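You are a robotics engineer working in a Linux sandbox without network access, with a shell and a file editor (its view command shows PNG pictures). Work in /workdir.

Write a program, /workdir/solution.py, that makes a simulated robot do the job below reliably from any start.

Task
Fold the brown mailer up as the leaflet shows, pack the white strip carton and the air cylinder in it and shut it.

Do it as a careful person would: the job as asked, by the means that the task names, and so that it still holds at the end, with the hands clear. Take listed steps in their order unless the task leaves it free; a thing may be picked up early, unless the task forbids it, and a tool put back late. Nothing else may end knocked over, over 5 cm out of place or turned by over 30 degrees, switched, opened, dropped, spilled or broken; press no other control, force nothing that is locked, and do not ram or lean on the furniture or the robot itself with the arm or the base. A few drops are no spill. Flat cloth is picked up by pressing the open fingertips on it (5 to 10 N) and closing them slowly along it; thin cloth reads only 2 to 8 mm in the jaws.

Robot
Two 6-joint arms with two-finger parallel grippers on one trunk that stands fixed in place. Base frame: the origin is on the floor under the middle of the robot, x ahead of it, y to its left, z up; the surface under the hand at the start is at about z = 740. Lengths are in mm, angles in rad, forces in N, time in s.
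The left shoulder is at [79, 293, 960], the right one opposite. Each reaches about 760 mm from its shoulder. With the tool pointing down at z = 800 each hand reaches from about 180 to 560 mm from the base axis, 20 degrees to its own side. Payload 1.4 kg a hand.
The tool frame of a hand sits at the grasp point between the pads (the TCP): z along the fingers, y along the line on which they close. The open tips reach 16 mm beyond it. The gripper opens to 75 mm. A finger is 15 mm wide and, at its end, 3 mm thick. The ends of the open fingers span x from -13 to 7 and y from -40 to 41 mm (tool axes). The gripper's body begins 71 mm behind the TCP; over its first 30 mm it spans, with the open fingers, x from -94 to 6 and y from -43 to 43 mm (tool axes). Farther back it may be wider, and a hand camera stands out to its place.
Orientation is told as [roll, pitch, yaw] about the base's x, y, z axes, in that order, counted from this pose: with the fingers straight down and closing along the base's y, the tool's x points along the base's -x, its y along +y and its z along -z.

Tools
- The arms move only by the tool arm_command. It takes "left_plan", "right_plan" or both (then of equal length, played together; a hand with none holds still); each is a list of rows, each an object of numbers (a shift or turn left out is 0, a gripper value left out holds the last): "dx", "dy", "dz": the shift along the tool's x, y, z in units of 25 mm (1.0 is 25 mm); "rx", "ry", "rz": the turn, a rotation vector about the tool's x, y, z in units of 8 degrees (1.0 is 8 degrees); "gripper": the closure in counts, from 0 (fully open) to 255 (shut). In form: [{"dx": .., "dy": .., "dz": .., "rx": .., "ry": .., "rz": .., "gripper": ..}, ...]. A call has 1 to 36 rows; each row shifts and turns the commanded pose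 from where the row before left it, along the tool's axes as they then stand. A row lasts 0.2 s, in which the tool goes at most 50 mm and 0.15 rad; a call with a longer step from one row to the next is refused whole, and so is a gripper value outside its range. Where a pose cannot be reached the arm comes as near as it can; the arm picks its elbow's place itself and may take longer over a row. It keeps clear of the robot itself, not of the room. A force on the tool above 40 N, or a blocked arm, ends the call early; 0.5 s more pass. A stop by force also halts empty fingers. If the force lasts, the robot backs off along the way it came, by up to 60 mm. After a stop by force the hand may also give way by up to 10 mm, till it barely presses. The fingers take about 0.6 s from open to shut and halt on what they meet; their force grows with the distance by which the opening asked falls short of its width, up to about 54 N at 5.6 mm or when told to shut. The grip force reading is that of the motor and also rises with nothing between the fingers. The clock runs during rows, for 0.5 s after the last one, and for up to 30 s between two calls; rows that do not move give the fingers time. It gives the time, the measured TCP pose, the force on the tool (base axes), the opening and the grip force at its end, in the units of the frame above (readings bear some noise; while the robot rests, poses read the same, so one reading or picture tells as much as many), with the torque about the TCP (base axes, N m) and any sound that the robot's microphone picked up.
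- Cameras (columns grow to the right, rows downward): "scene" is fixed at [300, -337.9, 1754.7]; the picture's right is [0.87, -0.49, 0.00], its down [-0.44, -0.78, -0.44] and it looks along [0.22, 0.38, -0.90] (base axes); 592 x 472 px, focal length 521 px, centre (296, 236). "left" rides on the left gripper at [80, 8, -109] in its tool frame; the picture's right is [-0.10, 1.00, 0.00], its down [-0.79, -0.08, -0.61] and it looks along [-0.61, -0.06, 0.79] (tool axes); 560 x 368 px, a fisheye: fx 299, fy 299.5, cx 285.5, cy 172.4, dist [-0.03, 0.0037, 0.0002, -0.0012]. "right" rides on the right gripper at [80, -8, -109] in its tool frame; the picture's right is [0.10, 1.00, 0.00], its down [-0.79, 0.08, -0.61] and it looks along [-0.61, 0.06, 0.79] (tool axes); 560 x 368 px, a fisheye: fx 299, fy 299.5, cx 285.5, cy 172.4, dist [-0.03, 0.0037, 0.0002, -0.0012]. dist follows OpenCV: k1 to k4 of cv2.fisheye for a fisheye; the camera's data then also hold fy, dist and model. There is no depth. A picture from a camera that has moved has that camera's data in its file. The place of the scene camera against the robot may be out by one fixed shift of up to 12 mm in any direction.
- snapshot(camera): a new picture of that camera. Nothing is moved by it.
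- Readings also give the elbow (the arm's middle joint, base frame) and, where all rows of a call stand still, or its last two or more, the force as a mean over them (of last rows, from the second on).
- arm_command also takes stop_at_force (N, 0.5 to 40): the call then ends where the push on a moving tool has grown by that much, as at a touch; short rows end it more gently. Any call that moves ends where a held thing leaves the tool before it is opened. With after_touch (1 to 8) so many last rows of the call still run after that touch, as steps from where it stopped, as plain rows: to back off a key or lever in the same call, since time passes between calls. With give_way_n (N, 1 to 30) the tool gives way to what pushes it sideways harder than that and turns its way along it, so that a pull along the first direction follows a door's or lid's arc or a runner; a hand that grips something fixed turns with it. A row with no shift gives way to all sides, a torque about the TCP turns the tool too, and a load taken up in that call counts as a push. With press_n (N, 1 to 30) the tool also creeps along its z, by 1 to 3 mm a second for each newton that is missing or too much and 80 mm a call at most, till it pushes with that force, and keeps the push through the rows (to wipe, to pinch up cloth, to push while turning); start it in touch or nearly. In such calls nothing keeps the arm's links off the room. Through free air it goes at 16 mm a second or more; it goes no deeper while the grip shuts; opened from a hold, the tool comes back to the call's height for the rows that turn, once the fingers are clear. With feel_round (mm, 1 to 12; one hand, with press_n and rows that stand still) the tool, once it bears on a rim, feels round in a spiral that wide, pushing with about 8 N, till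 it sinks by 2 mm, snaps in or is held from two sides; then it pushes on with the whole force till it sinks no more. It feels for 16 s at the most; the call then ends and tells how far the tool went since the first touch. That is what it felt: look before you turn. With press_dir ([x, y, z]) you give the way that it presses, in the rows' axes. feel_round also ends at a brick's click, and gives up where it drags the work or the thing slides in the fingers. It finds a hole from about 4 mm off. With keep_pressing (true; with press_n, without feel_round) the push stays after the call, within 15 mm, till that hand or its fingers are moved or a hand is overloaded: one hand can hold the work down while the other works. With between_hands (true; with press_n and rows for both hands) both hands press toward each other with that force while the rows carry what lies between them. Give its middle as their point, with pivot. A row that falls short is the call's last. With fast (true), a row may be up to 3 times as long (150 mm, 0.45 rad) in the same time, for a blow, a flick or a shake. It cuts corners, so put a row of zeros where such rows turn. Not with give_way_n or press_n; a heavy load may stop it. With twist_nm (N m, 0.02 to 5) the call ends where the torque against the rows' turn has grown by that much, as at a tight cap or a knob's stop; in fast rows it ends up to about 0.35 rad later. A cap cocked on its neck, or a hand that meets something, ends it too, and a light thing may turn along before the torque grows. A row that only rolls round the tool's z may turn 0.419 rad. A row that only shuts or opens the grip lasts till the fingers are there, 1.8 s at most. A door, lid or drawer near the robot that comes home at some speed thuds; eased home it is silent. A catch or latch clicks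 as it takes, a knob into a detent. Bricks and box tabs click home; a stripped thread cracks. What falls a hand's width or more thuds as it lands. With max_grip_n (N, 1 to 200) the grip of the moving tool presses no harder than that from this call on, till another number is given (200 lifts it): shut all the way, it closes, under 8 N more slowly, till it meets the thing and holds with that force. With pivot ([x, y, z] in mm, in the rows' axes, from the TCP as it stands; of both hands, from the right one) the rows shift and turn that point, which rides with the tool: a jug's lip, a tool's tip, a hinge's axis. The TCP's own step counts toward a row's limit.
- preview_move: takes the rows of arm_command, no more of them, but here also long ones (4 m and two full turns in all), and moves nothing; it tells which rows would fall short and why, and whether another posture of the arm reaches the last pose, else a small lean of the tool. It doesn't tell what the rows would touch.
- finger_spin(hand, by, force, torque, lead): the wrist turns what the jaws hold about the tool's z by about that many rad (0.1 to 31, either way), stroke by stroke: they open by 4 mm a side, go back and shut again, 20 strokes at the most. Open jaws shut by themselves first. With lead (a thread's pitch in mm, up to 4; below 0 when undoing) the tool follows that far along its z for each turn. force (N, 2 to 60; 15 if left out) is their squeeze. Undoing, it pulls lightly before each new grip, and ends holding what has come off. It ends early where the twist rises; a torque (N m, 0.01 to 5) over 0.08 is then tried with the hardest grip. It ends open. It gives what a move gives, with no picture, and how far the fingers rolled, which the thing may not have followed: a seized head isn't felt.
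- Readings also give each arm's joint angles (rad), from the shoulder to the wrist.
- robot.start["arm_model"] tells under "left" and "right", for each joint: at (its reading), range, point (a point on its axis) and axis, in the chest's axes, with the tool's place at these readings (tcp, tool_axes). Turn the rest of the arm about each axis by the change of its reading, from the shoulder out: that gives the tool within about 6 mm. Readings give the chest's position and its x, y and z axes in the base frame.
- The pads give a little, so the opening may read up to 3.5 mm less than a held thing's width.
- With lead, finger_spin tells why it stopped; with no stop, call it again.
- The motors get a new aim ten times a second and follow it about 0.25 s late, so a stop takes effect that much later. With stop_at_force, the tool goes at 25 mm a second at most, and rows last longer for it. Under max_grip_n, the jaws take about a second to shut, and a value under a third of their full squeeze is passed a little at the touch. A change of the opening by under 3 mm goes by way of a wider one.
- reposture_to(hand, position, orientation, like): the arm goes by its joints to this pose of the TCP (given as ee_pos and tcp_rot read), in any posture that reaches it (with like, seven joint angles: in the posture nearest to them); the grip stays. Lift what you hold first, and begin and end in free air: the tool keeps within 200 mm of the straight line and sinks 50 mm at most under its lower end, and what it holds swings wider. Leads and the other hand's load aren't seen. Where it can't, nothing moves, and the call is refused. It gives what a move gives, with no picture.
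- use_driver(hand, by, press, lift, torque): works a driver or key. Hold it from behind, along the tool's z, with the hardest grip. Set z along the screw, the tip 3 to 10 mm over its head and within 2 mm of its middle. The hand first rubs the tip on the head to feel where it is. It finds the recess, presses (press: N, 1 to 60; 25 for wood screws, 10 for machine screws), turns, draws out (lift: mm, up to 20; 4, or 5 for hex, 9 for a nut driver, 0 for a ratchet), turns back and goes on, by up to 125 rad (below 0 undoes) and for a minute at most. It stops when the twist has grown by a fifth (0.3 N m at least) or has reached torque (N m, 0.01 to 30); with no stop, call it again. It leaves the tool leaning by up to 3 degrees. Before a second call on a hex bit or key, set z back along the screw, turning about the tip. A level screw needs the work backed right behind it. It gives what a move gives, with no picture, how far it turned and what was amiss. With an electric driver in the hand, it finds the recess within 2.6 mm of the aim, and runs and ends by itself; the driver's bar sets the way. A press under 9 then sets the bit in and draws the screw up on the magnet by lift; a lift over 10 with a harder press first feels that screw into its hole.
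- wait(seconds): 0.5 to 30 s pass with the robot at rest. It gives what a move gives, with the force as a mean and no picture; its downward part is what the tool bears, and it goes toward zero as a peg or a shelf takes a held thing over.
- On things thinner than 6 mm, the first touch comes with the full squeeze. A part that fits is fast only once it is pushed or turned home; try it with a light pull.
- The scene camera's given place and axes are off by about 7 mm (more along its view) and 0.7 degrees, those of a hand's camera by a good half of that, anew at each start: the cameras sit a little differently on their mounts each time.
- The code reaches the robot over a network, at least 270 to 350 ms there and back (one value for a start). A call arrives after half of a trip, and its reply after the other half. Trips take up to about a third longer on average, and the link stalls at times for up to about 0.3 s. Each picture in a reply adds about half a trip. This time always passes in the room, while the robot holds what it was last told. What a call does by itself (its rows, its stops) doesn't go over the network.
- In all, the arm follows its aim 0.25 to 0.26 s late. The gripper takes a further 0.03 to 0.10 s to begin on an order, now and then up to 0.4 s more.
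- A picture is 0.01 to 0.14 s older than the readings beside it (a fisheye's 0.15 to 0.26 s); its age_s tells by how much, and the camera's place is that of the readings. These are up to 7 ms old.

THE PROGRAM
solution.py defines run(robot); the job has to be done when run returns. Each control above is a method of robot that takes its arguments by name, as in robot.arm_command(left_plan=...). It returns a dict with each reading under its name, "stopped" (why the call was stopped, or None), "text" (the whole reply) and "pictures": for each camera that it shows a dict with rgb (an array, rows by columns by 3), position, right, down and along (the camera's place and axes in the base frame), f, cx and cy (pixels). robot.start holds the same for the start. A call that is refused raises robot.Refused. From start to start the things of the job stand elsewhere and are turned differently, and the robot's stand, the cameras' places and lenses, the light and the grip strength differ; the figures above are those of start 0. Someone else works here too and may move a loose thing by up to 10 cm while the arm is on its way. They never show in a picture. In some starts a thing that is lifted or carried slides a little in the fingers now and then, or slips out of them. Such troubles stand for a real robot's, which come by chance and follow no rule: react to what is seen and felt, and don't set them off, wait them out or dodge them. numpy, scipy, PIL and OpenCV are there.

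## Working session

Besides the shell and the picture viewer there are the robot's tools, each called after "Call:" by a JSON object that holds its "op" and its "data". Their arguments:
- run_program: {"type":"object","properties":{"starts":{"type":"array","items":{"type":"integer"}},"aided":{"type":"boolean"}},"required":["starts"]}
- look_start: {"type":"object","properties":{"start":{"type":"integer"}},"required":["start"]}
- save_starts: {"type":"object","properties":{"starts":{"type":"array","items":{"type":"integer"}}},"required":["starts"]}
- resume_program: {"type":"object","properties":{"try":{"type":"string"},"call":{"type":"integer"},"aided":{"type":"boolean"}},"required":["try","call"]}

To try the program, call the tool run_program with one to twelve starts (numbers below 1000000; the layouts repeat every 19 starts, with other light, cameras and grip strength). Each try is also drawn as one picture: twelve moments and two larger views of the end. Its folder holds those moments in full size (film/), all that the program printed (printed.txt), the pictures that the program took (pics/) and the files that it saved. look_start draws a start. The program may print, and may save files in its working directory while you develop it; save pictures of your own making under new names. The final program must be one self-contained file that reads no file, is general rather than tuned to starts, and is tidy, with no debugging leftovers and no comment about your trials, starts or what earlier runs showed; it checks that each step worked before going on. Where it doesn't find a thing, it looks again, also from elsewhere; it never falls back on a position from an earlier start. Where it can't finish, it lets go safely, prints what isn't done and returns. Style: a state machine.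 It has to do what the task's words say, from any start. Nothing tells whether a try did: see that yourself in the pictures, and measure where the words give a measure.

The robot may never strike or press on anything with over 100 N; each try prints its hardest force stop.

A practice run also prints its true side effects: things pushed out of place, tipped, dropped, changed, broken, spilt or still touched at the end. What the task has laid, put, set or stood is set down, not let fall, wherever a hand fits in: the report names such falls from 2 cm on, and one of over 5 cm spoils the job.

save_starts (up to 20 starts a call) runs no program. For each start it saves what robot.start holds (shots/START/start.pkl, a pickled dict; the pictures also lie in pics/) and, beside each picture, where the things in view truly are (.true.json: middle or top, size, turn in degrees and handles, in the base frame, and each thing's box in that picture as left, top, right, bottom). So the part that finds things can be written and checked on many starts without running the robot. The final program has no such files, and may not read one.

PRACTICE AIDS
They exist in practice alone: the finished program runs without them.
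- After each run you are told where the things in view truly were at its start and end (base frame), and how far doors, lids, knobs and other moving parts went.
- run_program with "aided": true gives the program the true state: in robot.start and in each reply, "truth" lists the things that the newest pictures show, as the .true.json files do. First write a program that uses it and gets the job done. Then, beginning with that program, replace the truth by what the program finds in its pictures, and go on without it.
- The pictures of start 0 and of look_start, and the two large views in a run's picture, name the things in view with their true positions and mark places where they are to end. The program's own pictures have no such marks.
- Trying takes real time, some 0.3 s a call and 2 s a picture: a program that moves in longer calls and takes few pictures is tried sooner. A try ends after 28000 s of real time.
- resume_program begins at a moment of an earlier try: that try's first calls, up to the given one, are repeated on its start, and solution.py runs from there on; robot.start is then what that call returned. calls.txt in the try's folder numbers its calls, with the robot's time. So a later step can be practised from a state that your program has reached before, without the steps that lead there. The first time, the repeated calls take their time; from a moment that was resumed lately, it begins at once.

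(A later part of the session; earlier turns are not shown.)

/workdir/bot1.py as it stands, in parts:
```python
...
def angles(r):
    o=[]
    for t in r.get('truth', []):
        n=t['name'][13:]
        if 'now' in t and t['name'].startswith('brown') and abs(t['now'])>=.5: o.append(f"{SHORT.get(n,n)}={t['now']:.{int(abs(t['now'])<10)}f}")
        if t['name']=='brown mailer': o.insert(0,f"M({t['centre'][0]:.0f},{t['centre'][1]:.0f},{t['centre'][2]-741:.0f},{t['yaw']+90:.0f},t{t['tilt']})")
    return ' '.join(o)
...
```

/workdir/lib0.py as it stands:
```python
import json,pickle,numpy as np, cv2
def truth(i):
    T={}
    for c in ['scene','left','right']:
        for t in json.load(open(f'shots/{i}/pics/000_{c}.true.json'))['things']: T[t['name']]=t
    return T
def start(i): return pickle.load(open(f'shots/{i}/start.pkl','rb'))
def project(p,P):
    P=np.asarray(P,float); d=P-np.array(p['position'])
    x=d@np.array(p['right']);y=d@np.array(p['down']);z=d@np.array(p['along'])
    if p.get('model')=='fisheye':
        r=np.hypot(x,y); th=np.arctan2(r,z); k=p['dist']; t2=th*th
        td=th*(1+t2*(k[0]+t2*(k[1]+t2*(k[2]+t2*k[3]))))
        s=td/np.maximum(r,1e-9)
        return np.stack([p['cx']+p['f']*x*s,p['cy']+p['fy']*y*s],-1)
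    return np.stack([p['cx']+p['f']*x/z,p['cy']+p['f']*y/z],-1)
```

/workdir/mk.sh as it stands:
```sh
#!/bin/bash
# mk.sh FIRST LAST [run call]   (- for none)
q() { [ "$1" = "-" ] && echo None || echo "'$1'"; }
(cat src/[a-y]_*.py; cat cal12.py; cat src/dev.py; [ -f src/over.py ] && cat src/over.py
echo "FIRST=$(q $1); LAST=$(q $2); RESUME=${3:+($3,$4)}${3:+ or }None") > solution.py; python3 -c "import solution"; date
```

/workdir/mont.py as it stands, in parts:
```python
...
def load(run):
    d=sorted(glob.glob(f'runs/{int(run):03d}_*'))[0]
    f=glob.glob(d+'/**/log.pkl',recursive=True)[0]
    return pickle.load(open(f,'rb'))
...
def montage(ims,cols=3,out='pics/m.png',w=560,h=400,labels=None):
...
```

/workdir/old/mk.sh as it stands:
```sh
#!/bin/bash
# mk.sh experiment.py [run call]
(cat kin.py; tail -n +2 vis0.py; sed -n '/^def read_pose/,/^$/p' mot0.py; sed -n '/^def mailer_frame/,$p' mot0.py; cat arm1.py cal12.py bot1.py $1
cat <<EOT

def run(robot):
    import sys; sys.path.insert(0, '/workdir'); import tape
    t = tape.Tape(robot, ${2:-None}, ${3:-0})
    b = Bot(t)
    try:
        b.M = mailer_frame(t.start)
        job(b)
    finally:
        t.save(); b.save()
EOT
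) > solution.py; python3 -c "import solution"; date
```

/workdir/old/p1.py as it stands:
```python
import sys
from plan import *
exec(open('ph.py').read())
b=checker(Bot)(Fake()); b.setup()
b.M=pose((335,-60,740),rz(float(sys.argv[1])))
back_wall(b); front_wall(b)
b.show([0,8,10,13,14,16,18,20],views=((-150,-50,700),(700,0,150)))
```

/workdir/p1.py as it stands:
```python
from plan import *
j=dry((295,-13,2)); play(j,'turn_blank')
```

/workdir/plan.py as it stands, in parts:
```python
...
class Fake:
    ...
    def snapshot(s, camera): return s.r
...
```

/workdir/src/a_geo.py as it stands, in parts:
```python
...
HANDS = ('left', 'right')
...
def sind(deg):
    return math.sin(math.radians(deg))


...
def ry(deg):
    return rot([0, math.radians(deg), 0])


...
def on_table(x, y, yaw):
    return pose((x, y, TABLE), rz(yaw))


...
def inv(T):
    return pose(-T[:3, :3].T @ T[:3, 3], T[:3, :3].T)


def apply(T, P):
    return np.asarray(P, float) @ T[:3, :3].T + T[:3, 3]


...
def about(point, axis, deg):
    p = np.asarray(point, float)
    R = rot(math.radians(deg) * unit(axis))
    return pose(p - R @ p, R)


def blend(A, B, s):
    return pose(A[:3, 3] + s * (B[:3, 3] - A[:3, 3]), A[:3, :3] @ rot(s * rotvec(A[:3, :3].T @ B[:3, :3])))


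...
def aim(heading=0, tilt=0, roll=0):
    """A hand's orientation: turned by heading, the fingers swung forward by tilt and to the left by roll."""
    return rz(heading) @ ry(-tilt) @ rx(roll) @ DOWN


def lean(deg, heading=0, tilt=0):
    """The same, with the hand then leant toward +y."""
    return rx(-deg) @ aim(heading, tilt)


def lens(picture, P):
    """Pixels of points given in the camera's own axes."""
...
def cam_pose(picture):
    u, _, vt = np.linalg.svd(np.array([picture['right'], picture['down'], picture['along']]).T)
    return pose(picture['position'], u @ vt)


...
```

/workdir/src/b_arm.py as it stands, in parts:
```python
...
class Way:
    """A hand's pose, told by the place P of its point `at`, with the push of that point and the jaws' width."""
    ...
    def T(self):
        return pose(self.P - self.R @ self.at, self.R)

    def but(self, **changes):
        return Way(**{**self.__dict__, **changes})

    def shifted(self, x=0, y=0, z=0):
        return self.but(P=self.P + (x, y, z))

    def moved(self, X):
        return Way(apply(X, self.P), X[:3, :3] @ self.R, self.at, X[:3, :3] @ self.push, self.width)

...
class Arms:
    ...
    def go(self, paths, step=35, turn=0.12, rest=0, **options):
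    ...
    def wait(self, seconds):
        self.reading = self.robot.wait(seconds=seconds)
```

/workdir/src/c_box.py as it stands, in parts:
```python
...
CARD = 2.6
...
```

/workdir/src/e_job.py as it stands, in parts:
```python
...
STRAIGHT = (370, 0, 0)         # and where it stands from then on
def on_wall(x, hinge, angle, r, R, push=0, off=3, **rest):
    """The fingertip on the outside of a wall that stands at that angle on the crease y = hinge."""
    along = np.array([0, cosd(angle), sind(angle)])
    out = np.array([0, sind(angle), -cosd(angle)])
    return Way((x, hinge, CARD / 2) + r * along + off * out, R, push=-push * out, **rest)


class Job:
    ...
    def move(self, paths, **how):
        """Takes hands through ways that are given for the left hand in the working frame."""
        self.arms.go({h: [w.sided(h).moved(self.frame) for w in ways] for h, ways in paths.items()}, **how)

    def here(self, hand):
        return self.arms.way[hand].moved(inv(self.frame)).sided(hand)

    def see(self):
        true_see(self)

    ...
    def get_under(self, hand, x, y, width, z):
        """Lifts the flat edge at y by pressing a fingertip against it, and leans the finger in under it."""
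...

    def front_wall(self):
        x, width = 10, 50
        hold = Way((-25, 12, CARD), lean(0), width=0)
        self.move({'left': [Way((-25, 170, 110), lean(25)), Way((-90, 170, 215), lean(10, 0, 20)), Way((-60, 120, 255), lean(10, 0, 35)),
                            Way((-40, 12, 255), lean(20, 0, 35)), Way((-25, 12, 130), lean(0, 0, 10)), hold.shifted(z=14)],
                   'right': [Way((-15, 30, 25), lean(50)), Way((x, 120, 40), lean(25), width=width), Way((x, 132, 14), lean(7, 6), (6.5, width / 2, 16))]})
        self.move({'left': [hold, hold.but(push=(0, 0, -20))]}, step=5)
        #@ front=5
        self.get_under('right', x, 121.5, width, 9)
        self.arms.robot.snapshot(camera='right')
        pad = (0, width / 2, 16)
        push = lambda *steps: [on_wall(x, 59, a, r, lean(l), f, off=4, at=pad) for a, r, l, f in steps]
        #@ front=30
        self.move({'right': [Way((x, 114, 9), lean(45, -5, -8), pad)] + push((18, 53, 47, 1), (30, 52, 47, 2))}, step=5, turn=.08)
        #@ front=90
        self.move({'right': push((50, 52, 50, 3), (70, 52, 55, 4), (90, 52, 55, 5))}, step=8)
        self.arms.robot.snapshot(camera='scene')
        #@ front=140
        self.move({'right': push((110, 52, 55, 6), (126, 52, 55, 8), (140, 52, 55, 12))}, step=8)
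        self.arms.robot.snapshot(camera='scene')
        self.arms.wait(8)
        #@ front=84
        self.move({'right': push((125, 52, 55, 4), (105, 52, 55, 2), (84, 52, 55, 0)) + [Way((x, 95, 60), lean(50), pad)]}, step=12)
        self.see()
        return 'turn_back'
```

Call:
{"op": "resume_program", "data": {"try": "022_start12", "call": 18, "aided": true}}

```text
start 12: the program ran to its end; ended at 81 s after 26 calls; force stops 0; side effects: spares box is still touched; picture: runs/025_start12/film.png
truly, at the start (base frame, mm): brown mailer middle [295.0, -13.0, 741.0], turned -88.0 degrees; white strip carton middle [498.0, -335.0, 750.0], turned -36.0 degrees; brown mailer inside top [299.0, -12.0, 743.0], turned -88.0 degrees; air cylinder middle [407.0, 323.0, 749.0], turned 85.0 degrees; green plug gauge middle [432.0, -528.0, 782.0], turned -90.0 degrees; red plug gauge middle [432.0, -458.0, 782.0], turned -90.0 degrees; yellow oil bottle middle [462.0, -602.0, 790.0], turned -90.0 degrees; brown mailer left outer wall middle [290.0, 122.0, 741.0], turned to -0.0 degrees (shut 90.0, open 0.0); brown mailer left wall top middle [289.0, 157.0, 741.0], turned to 0.0 degrees (shut 90.0, open 0.0); brown mailer left back ear middle [380.0, 116.0, 741.0], turned to 0.0 degrees (shut 90.0, open 0.0); brown mailer left inner wall middle [288.0, 191.0, 741.0], turned to 0.0 degrees (shut 90.0, open 0.0); brown mailer left front ear middle [202.0, 111.0, 741.0], turned to -0.0 degrees (shut 90.0, open 0.0); brown mailer back wall middle [385.0, -10.0, 741.0], turned to -0.0 degrees (shut 90.0, open 0.0); brown mailer left lid wing middle [471.0, 108.0, 741.0], turned to 0.0 degrees (shut 90.0, open 0.0); brown mailer front wall middle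 [204.0, -15.0, 741.0], turned to 0.0 degrees (shut 90.0, open 0.0); brown mailer lid middle [474.0, -7.0, 741.0], turned to -0.0 degrees (shut 90.0, open 0.0)
truly, at the end (base frame, mm): brown mailer middle [336.0, -74.0, 741.0], turned 5.0 degrees; white strip carton middle [498.0, -335.0, 750.0], turned -36.0 degrees; brown mailer inside top [336.0, -70.0, 743.0], turned 5.0 degrees; brown mailer back wall middle [331.0, -11.0, 773.0], turned to 82.6 degrees (shut 90.0, open 0.0); brown mailer front wall middle [344.0, -164.0, 742.0], turned to 0.4 degrees (shut 90.0, open 0.0); brown mailer lid middle [330.0, 0.0, 861.0], turned to 0.5 degrees (shut 90.0, open 0.0); brown mailer left lid wing middle [215.0, -10.0, 862.0], turned to 0.0 degrees (shut 90.0, open 0.0); brown mailer left back ear middle [205.0, -20.0, 771.0], turned to -4.4 degrees (shut 90.0, open 0.0); brown mailer left outer wall middle [201.0, -85.0, 742.0], turned to 0.1 degrees (shut 90.0, open 0.0); brown mailer left front ear middle [218.0, -173.0, 742.0], turned to 0.0 degrees (shut 90.0, open 0.0); brown mailer tuck flap middle [329.0, 10.0, 946.0], turned to 0.9 degrees (shut 90.0, open 0.0); brown mailer right lid wing middle [445.0, 10.0, 862.0], turned to 0.1 degrees (shut 90.0, open 0.0); brown mailer right back ear middle [456.0, 1.0, 771.0], turned to -4.4 degrees (shut 90.0, open 0.0); brown mailer right front ear middle [469.0, -152.0, 742.0], turned to 0.2 degrees (shut 90.0, open 0.0); brown mailer right outer wall middle [471.0, -62.0, 742.0], turned to 0.1 degrees (shut 90.0, open 0.0); brown mailer left wall top middle [167.0, -88.0, 742.0], turned to 0.1 degrees (shut 90.0, open 0.0)
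truly, parts that move: brown mailer left outer wall turns from 90 (shut) to 0 (open) degrees: -0 at the start, -0 to 0.8 on the way, 0.1 at the end; brown mailer left wall top turns from 90 (shut) to 0 (open) degrees: 0 at the start, 0 to 0.1 on the way, 0.1 at the end; brown mailer left back ear turns from 90 (shut) to 0 (open) degrees: 0 at the start, -16.5 to 0.1 on the way, -4.4 at the end; brown mailer left inner wall turns from 90 (shut) to 0 (open) degrees: 0 at the start, 0 to 0 on the way, 0 at the end; brown mailer left front ear turns from 90 (shut) to 0 (open) degrees: -0 at the start, -0 to 0.1 on the way, 0 at the end; brown mailer back wall turns from 90 (shut) to 0 (open) degrees: -0 at the start, -0 to 142.4 on the way, 82.6 at the end; brown mailer left lid wing turns from 90 (shut) to 0 (open) degrees: 0 at the start, 0 to 0 on the way, 0 at the end; brown mailer front wall turns from 90 (shut) to 0 (open) degrees: 0 at the start, 0 to 0.4 on the way, 0.4 at the end
19 true_see:1 #0 scene M(334,-70,95.8 t0 z1)
   see M(334,-70,95.8)
== 19 back_wall t=33
20 back_wall:3 l(304,10,14)d(-1,2,2)F(0,1,1)w0 r(-20,15,17)d(-1,-3,0)F(0,-0,-0)w0 M(334,-70,95.9 t0 z1)
21 back_wall:5 r(-20,15,3)d(-3,-0,-4)F(-2,1,21)w0 M(334,-70,95.9)
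22 get_under:4 l(300,10,0)d(2,-1,1)F(2,1,5)w0
23 get_under:5 l(293,10,0)d(-3,-2,2)F(7,-1,1)w0
24 get_under:6 l(293,10,10)d(-3,-0,2)F(5,0,0)w0 B=1 lid=1
25 get_under:11 l(292,10,22)d(0,-0,-0)F(5,4,2)w0 B=3 lid=3
26 get_under:12 l(290,10,32)d(3,-1,-4)F(2,-1,-1)w0 B=4 flap=0 lid=4
27 back_wall:8 #1 left
28 back_wall:10 l(245,10,72)d(3,-2,-5)F(3,-2,-2)w0 M(335,-72,95.8) B=12 flap=4 Lo=1 lid=11
29 back_wall:11 #2 left
30 back_wall:14 l(230,10,68)d(2,-2,-1)F(2,0,0)w40 B=14
31 back_wall:15 #3 left
32 back_wall:17 l(185,10,56)d(1,-2,-1)F(3,-1,-2)w40 M(336,-74,95.0) B=18 flap=3 lid=12
33 back_wall:18 #4 left
34 back_wall:20 l(150,10,30)d(3,-1,-2)F(2,0,2)w0 B=21
35 back_wall:21 #5 scene
36 back_wall:23 l(102,10,31)d(6,-0,1)F(7,0,2)w0 B=32 flap=1 lid=8
37 back_wall:24 #6 left
38 back_wall:27 l(88,10,45)d(0,1,7)F(4,1,-2)w0 B=58 lid=1
39 back_wall:29 l(53,10,53)d(-13,2,9)F(4,1,-1)w0 B=104
40 back_wall:31 l(21,10,37)d(-15,3,3)F(9,5,7)w0 B=142 LBe=-12 RBe=-12
41 back_wall:32 #7 scene LBe=-14 RBe=-14
42 back_wall:33 LBe=-16 RBe=-16
43 back_wall:35 l(90,10,55)d(-2,-1,-2)F(-1,-2,-2)w0 B=83 LBe=-4 lid=0 RBe=-4
44 true_see:1 #8 scene
   see M(336,-74,95.0) B=83 flap=1 LBe=-4 lid=0 RBe=-4
== 44 front_wall t=81
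```

```bash
cd /workdir; python3 mont.py 25 1,2,4,6,7,8 3 560
```

```text
9
```

View /workdir/pics/m.png

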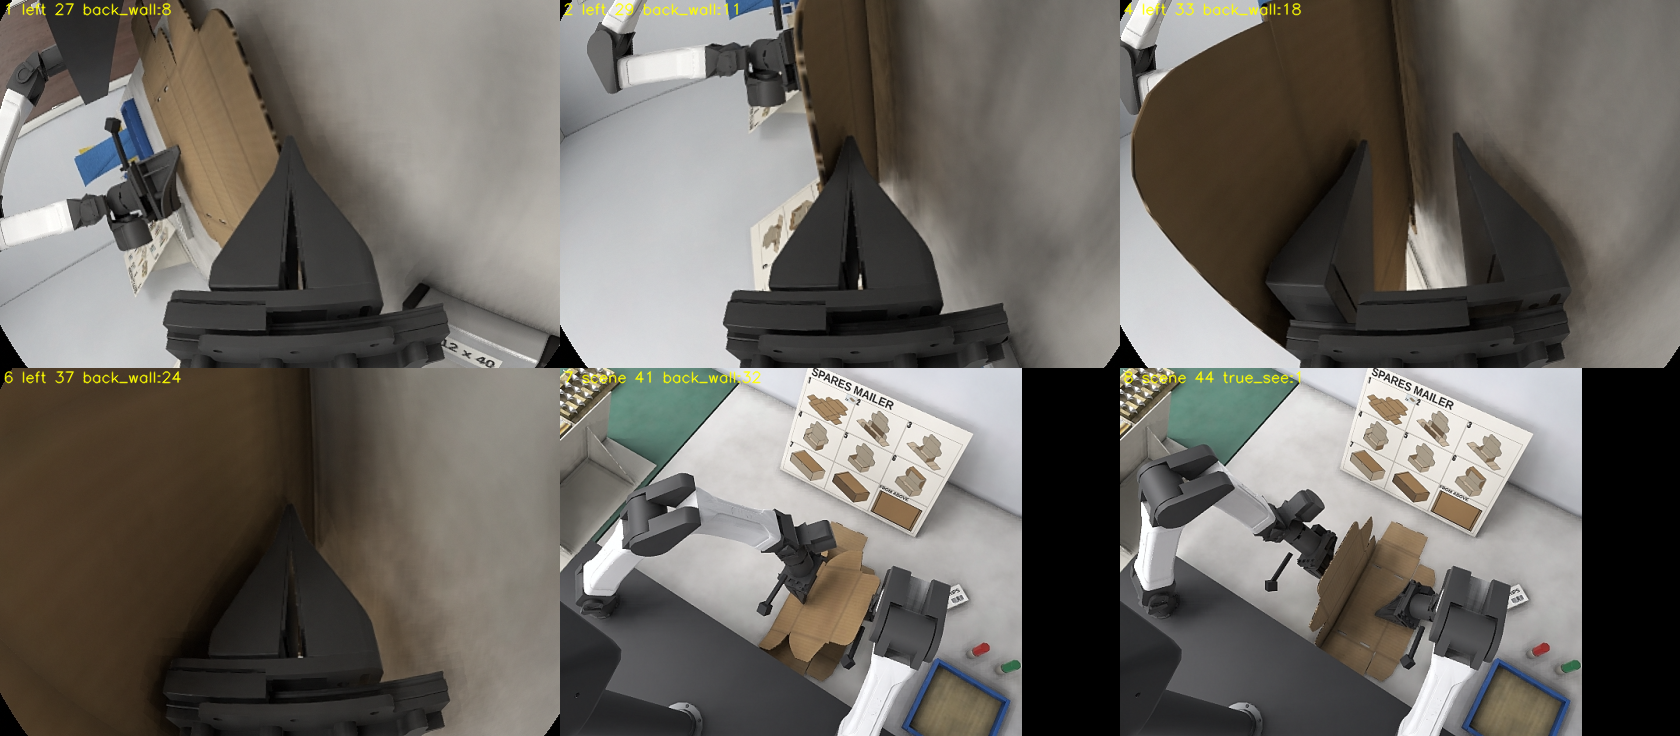

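```bash
cd /workdir; python3 - <<'E'
s=open('src/e_job.py').read()
a=s.index("    def front_wall")
s=s[:a]+'''    def front_wall(self):
        x, width = -34, 50
        hold = Way((12, 14, CARD), lean(0, 0, 8), width=0)
        self.move({'left': [Way((-25, 170, 110), lean(25)), Way((-70, 170, 215), lean(10, 0, 20)), Way((-60, 120, 258), lean(10, 0, 35)),
                            Way((-40, 12, 258), lean(20, 0, 35)), Way((-10, 12, 130), lean(0, 0, 18)), hold.shifted(z=14)],
                   'right': [Way((-15, 30, 25), lean(50)), Way((x, 120, 50), lean(40), width=width), Way((x, 150, 40), lean(25), (6.5, width / 2, 16))]})
        self.move({'left': [hold, hold.but(push=(0, 0, -18))]}, step=5)
        self.move({'right': [Way((x, 132, 14), lean(10, 6), (6.5, width / 2, 16))]}, rest=1)
        #@ front=5
        self.get_under('right', x, 121.5, width, 9)
        self.arms.robot.snapshot(camera='right')
        pad = lambda width: dict(at=(0, width / 2, 16), width=width)
        push = lambda *steps: [on_wall(x, 59, a, 52, lean(l), f, off=2, **pad(w)) for a, l, f, w in steps]
        #@ front=30
        self.move({'right': [Way((x, 114, 10), lean(46, -8, -12), **pad(width))] + push((20, 50, 1, width), (32, 50, 2, width))}, step=5, turn=.08)
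        #@ front=90
        self.move({'right': push((50, 52, 3, 40), (70, 55, 4, 30), (90, 55, 4.5, 24))}, step=8)
        self.arms.robot.snapshot(camera='scene')
        #@ front=140
        self.move({'right': push((110, 55, 5.5, 24), (126, 55, 7, 24), (140, 55, 10, 24))}, step=8)
        self.arms.robot.snapshot(camera='scene')
        self.arms.wait(8)
        #@ front=84
        self.move({'right': push((125, 55, 4, 24), (105, 55, 2, 24), (84, 55, 0, 24)) + [Way((x, 95, 62), lean(50), **pad(24))]}, step=12)
        self.see()
        return 'turn_back'

    def turn_back(self):
        """Turns the mailer by its front wall till the lid is on the far side."""
        self.move({'right': [Way((0, 200, 90), lean(25))]})
        grip = Way((10, -63, 36), lean(-4, 0, 8), width=40)
        self.move({'left': [self.here('left').but(push=(0, 0, 0)), Way((10, 10, 85), lean(0, 0, 12)), grip.shifted(z=50), grip]})
        self.move({'left': [grip.but(width=0)]}, max_grip_n=15)
        held = self.arms.way['left'].moved(inv(self.box))
        goal = on_table(*STRAIGHT)
        #@ M=goal
        self.arms.go({'left': [held.moved(blend(self.box, goal, s)) for s in np.linspace(0, 1, 7)[1:]]}, step=15, turn=.08)
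        self.box = goal
        self.arms.go({'left': [held.moved(goal).but(width=40)]})
        self.arms.go({'left': [held.moved(goal).but(width=40).shifted(z=50)]})
        self.see()
        return 'ears'
'''
open('src/e_job.py','w').write(s)
E
python3 p1.py | sed -n '/front_wall/,$p'
```

```text
== front_wall 64
26  73.7 front_wal:7  hands=14(yawmotor/yawmotor)
27  75.2 get_under:4  hands=4(yawmotor/yawmotor)
28  76.7 get_under:5  hands=-4(yawmotor/yawmotor)
29  79.2 get_under:6  hands=0(yawmotor/yawmotor)
30  81.7 get_under:8  hands=23(yawmotor/wrist)
31  83.4 get_under:9  hands=23(body/finger+)
33  88.8 front_wal:16 hands=18(body/tip+)
34  91.1 front_wal:19 hands=-5(body/tip+)
35 102.2 front_wal:23 hands=-4(body/tip+)
== turn_back 102
37 107.4 turn_back:4  hands=25(yawmotor/body) MISS left 10 l-q4=0.03 l-jump=0.39
38 108.5 turn_back:5  hands=25(yawmotor/body) l-box=3(finger+/front) MISS left 4 l-q4=0.03
39 115.8 turn_back:9  hands=20(yawmotor/body) l-bar=-17(elbow/bar) l-tab=-172(finger+) l-box=-29(wrist/right front ear) MISS left 265 l-q2=0.03 l-jump=0.50
40 116.9 turn_back:11 l-bar=-11(elbow/bar) l-tab=-178(finger+) l-box=-23(fore/front) MISS left 222 l-q2=0.03
41 118.2 turn_back:12 l-bar=-11(elbow/bar) l-tab=-178(finger+) l-box=-23(fore/front) MISS left 272 l-q2=0.03
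```

```bash
cd /workdir; python3 - <<'E'
s=open('src/e_job.py').read()
s=s.replace("x, width = -34, 50","x, width = 50, 50").replace("hold = Way((12, 14, CARD), lean(0, 0, 8), width=0)","hold = Way((-42, 12, CARD), lean(0, 0, 5), width=0)")
s=s.replace("Way((-40, 12, 258), lean(20, 0, 35)), Way((-10, 12, 130), lean(0, 0, 18))","Way((-45, 12, 258), lean(20, 0, 35)), Way((-42, 12, 130), lean(0, 0, 15))")
a=s.index("    def turn_back")
s=s[:a]+'''    def carry(self, goal, heading):
        """Takes the mailer by its front wall and slides it to the goal."""
        slant = 90 - self.angles['front']
        grip = Way((-59 - 38 * sind(slant), 0, 38), ry(-slant) @ aim(heading), width=40).moved(self.box)
        self.arms.go({'right': [grip.shifted(z=55), grip]}, rest=1)
        self.arms.go({'right': [grip.but(width=0)]}, rest=3, max_grip_n=20)
        move = goal @ inv(self.box)
        #@ M=goal
        self.arms.go({'right': [grip.but(width=0).moved(blend(self.box, goal, s) @ inv(self.box)) for s in np.linspace(0, 1, 5)[1:]]}, step=15, turn=.08)
        self.box = goal
        self.arms.go({'right': [grip.moved(move)]}, rest=1)
        self.arms.go({'right': [grip.moved(move).shifted(z=55)]})

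    def turn_back(self):
        """Turns the mailer by its front wall till the lid is on the far side."""
        self.move({'left': [self.here('left').but(push=(0, 0, 0)), Way((-42, 12, 130), lean(0, 0, 15)), Way((-45, 12, 258), lean(20, 0, 35)), Way((-60, 120, 258), lean(10, 0, 35)),
                            Way((-60, 330, 200), lean(0, 0, 10))],
                   'right': [Way((30, 140, 95), lean(25))]})
        self.carry(blend(self.box, on_table(*STRAIGHT), .5), -90)
        self.arms.go({'right': [self.arms.way['right'].moved(about(self.arms.way['right'].P, (0, 0, 1), a)) for a in (90, 179)]})
        self.see()
        self.carry(on_table(*STRAIGHT), 90)
        self.see()
        return 'ears'
'''
s=s.replace("        self.see()\n        return 'front_wall'","        self.angles['back'] = 83\n        self.see()\n        return 'front_wall'").replace("        self.see()\n        return 'turn_back'","        self.angles['front'] = 83\n        self.see()\n        return 'turn_back'")
open('src/e_job.py','w').write(s)
E
python3 p1.py | sed -n '/front_wall/,$p'
```

```text
== front_wall 64
28  76.9 get_under:5  hands=20(body/finger+)
29  79.4 get_under:6  hands=21(body/finger+)
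33  89.0 front_wal:16 hands=14(body/tip+)
34  91.3 front_wal:19 hands=-2(body/finger+)
35 102.4 front_wal:23 hands=-2(body/tip+)
== turn_back 102
42 124.3 turn_back:6  r-box=2(yawmotor/flap)
```

```bash
cd /workdir; python3 - <<'E'
s=open('src/e_job.py').read()
s=s.replace("x, width = 50, 50","x, width = 58, 50")
s=s.replace("push((50, 52, 3, 40), (70, 55, 4, 30), (90, 55, 4.5, 24))","push((50, 52, 3, 40), (70, 56, 4, 30), (90, 60, 4.5, 22))").replace("push((110, 55, 5.5, 24), (126, 55, 7, 24), (140, 55, 10, 24))","push((110, 62, 5.5, 18), (126, 64, 7, 18), (140, 64, 10, 18))")
s=s.replace("push((125, 55, 4, 24), (105, 55, 2, 24), (84, 55, 0, 24)) + [Way((x, 95, 62), lean(50), **pad(24))]","push((125, 64, 4, 18), (105, 62, 2, 18), (84, 60, 0, 18)) + [Way((x, 95, 62), lean(50), **pad(18))]")
s=s.replace("""[self.arms.way['right'].moved(about(self.arms.way['right'].P, (0, 0, 1), a)) for a in (90, 179)]""","""[Way((-115, 0, 95), aim(0)).moved(self.box), Way((-65, 0, 95), aim(90)).moved(self.box)]""")
open('src/e_job.py','w').write(s)
E
python3 p1.py | sed -n '/front_wall/,$p'; ./mk.sh - ears 25 44
```

```text
== front_wall 64
28  76.9 get_under:5  hands=23(body/finger+)
29  79.4 get_under:6  hands=22(yawmotor/cam) r-q4=0.19
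30  81.9 get_under:8  r-q4=0.19
33  88.8 front_wal:16 hands=16(body/tip+)
34  91.1 front_wal:19 hands=6(body/tip+)
35 102.2 front_wal:23 hands=6(body/tip+)
== turn_back 102
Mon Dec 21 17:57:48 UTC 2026
```

Call:
{"op": "resume_program", "data": {"try": "025_start12", "call": 44, "aided": true}}

```text
start 12: the program ran to its end; ended at 81 s after 1 calls; force stops 1, the hardest at 40 N; side effects: none; picture: runs/026_start12/film.png
truly, at the start (base frame, mm): brown mailer middle [295.0, -13.0, 741.0], turned -88.0 degrees; white strip carton middle [498.0, -335.0, 750.0], turned -36.0 degrees; brown mailer inside top [299.0, -12.0, 743.0], turned -88.0 degrees; air cylinder middle [407.0, 323.0, 749.0], turned 85.0 degrees; green plug gauge middle [432.0, -528.0, 782.0], turned -90.0 degrees; red plug gauge middle [432.0, -458.0, 782.0], turned -90.0 degrees; yellow oil bottle middle [462.0, -602.0, 790.0], turned -90.0 degrees; brown mailer left outer wall middle [290.0, 122.0, 741.0], turned to -0.0 degrees (shut 90.0, open 0.0); brown mailer left wall top middle [289.0, 157.0, 741.0], turned to 0.0 degrees (shut 90.0, open 0.0); brown mailer left back ear middle [380.0, 116.0, 741.0], turned to 0.0 degrees (shut 90.0, open 0.0); brown mailer left inner wall middle [288.0, 191.0, 741.0], turned to 0.0 degrees (shut 90.0, open 0.0); brown mailer left front ear middle [202.0, 111.0, 741.0], turned to -0.0 degrees (shut 90.0, open 0.0); brown mailer back wall middle [385.0, -10.0, 741.0], turned to -0.0 degrees (shut 90.0, open 0.0); brown mailer left lid wing middle [471.0, 108.0, 741.0], turned to 0.0 degrees (shut 90.0, open 0.0); brown mailer front wall middle [204.0, -15.0, 741.0], turned to 0.0 degrees (shut 90.0, open 0.0); brown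 mailer lid middle [474.0, -7.0, 741.0], turned to -0.0 degrees (shut 90.0, open 0.0)
truly, at the end (base frame, mm): brown mailer middle [340.0, -214.0, 742.0], turned 0.0 degrees; white strip carton middle [502.0, -375.0, 750.0], turned -13.0 degrees; brown mailer inside top [340.0, -210.0, 743.0], turned 0.0 degrees; air cylinder middle [407.0, 322.0, 749.0], turned 85.0 degrees; brown mailer back wall middle [340.0, -124.0, 742.0], turned to -0.0 degrees (shut 90.0, open 0.0); brown mailer tuck flap middle [340.0, 18.0, 831.0], turned to -5.5 degrees (shut 90.0, open 0.0); brown mailer lid middle [340.0, -48.0, 779.0], turned to 40.2 degrees (shut 90.0, open 0.0); brown mailer left back ear middle [214.0, -125.0, 742.0], turned to 0.3 degrees (shut 90.0, open 0.0); brown mailer left lid wing middle [225.0, -48.0, 779.0], turned to 0.0 degrees (shut 90.0, open 0.0); brown mailer right back ear middle [466.0, -125.0, 742.0], turned to 0.2 degrees (shut 90.0, open 0.0); brown mailer right lid wing middle [455.0, -48.0, 779.0], turned to 0.1 degrees (shut 90.0, open 0.0); brown mailer left outer wall middle [205.0, -214.0, 742.0], turned to 0.0 degrees (shut 90.0, open 0.0); brown mailer right outer wall middle [475.0, -214.0, 742.0], turned to 0.0 degrees (shut 90.0, open 0.0); brown mailer front wall middle [340.0, -305.0, 742.0], turned to 0.5 degrees (shut 90.0, open 0.0); brown mailer right wall top middle [510.0, -214.0, 742.0], turned to 0.1 degrees (shut 90.0, open 0.0); brown mailer left front ear middle [214.0, -304.0, 742.0], turned to 0.1 degrees (shut 90.0, open 0.0)
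truly, parts that move: brown mailer left outer wall turns from 90 (shut) to 0 (open) degrees: -0 at the start, -0 to 0.5 on the way, 0 at the end; brown mailer left wall top turns from 90 (shut) to 0 (open) degrees: 0 at the start, 0 to 0 on the way, 0 at the end; brown mailer left back ear turns from 90 (shut) to 0 (open) degrees: 0 at the start, 0 to 0.3 on the way, 0.3 at the end; brown mailer left inner wall turns from 90 (shut) to 0 (open) degrees: 0 at the start, 0 to 0 on the way, 0 at the end; brown mailer left front ear turns from 90 (shut) to 0 (open) degrees: -0 at the start, -0 to 0.1 on the way, 0.1 at the end; brown mailer back wall turns from 90 (shut) to 0 (open) degrees: -0 at the start, -0 to 8.9 on the way, -0 at the end; brown mailer left lid wing turns from 90 (shut) to 0 (open) degrees: 0 at the start, 0 to 0 on the way, 0 at the end; brown mailer front wall turns from 90 (shut) to 0 (open) degrees: 0 at the start, 0 to 4.9 on the way, 0.5 at the end
45 true_see:1 #0 scene M(340,-214,90.0 t0 z1) flap=-6 F=0 lid=40
   see M(340,-214,90.0) flap=-6 F=0 lid=40
== 45 front_wall t=80
^^^^^^^^^^^^^^^^^^^^^^^^^^^^^^^^^^^^^^^^^^^^^^^^^^^^^^^^^^^^^^^^^^^^^^^^^^^^^^^^^^^^^^^^^^^^^^^^^^^^^^^^^^^^^^^^^^^^^^^^
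  File "solution.py", line 430, in move
    self.arms.go({h: [w.sided(h).moved(self.frame) for w in ways] for h, ways in paths.items()}, **how)
    ~~~~~~~~~~~~^^^^^^^^^^^^^^^^^^^^^^^^^^^^^^^^^^^^^^^^^^^^^^^^^^^^^^^^^^^^^^^^^^^^^^^^^^^^^^^^^^^^^^^
  File "solution.py", line 337, in go
    rows = self.rows(paths, step, turn)
  File "solution.py", line 325, in rows
    self.missed(h, miss)
    ~~~~~~~~~~~^^^^^^^^^
  File "solution.py", line 334, in missed
    raise Trouble(f'a pose is out of the {hand} arm\'s reach')
<run_path>.Trouble: a pose is out of the left arm's reach
```

```bash
cd /workdir; python3 - <<'E'
from plan import *
from mont import montage
np.set_printoptions(precision=2)
def samp(p,P):
    uv=lens(p,apply(inv(cam_pose(p)),P)).round().astype(int); k=(uv>=0).all(1)&(uv<p['rgb'].shape[1::-1]).all(1)
    return p['rgb'][uv[k,1],uv[k,0]].astype(float)
rng=np.random.default_rng(0); ims=[];L=[]
for i in range(19):
    s=start(i); T=truth(i); m=T['brown mailer']; M=on_table(*m['centre'][:2],m['yaw']+90); p=s['pictures']['scene']
    c=np.median(samp(p,apply(M,np.c_[rng.uniform(-100,250,300),rng.uniform(-70,70,300),np.zeros(300)])),0)
    t=np.median(samp(p,np.c_[rng.uniform(260,600,500),rng.uniform(-330,400,500),np.full(500,740)]),0)
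    A=samp(p,np.c_[rng.uniform(260,600,2000),rng.uniform(-330,400,2000),np.full(2000,740)]); w=np.log((A[:,0]+8)/(A[:,2]+8)); b=A.sum(1)>np.percentile(A.sum(1),70)
    if i%2==0 or i==15: print(i,np.round(p['position']),round(p['f']),'card',c,'%.2f'%np.log((c[0]+8)/(c[2]+8)),'bright',np.median(A[b],0),'%.2f'%np.median(w[b]), {h:(round(s['pictures'][h]['f']),) for h in HANDS},T['white strip carton']['size'],T['air cylinder']['size'])
    for h in HANDS:
        for t in __import__('json').load(open(f'shots/{i}/pics/000_{h}.true.json'))['things']:
            if t['name'] in('air cylinder','white strip carton') and 'box' in t:
                l,u,r,d=t['box']
                if (r-l)*(d-u)>3300: ims.append(s['pictures'][h]['rgb'][max(0,u-15):d+15,max(0,l-15):r+15]); L.append(str(i))
print(len(ims)); montage(ims[:18],6,w=280,h=220,labels=L)
E
```

```text
0 [ 300. -338. 1755.] 521 card [149. 125.  92.] 0.45 bright [202. 199. 191.] 0.04 {'left': (299,), 'right': (299,)} [150.0, 45.0, 20.0] [113.0, 32.0, 19.0]
2 [  29. -218. 1754.] 596 card [138. 117.  89.] 0.41 bright [186. 187. 184.] 0.01 {'left': (299,), 'right': (299,)} [150.0, 45.0, 20.0] [113.0, 32.0, 19.0]
4 [ 118. -147. 1823.] 536 card [122.   97.5  72. ] 0.49 bright [194. 186. 181.] 0.08 {'left': (299,), 'right': (299,)} [150.0, 45.0, 20.0] [113.0, 32.0, 19.0]
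6 [ 155. -143. 1760.] 629 card [143. 116.  86.] 0.47 bright [180. 173. 167.] 0.07 {'left': (299,), 'right': (299,)} [150.0, 45.0, 20.0] [113.0, 32.0, 19.0]
8 [ 128.  143. 1755.] 557 card [148. 122.  89.] 0.48 bright [174. 169. 162.] 0.07 {'left': (299,), 'right': (299,)} [150.0, 45.0, 20.0] [113.0, 32.0, 19.0]
10 [ 294.  245. 1741.] 481 card [148. 123.  92.] 0.44 bright [188. 186. 180.] 0.04 {'left': (299,), 'right': (299,)} [150.0, 45.0, 20.0] [113.0, 32.0, 19.0]
12 [  38. -209. 1785.] 552 card [147. 123.  94.] 0.42 bright [195. 192. 190.] 0.03 {'left': (299,), 'right': (299,)} [150.0, 45.0, 20.0] [113.0, 32.0, 19.0]
14 [  24. -312. 2077.] 648 card [151. 125.  94.] 0.44 bright [205. 200. 194.] 0.05 {'left': (299,), 'right': (299,)} [150.0, 45.0, 20.0] [113.0, 32.0, 19.0]
15 [ 182.  172. 1808.] 428 card [184. 136.  93.] 0.64 bright [226. 196. 175.] 0.24 {'left': (299,), 'right': (299,)} [150.0, 45.0, 20.0] [113.0, 32.0, 19.0]
16 [ 235. -260. 1782.] 502 card [123. 100.  75.] 0.46 bright [147. 142. 139.] 0.06 {'left': (299,), 'right': (299,)} [150.0, 45.0, 20.0] [113.0, 32.0, 19.0]
18 [ 329.   33. 1763.] 476 card [144. 120.  90.] 0.44 bright [193.5 191.  186. ] 0.04 {'left': (299,), 'right': (299,)} [150.0, 45.0, 20.0] [113.0, 32.0, 19.0]
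20
```

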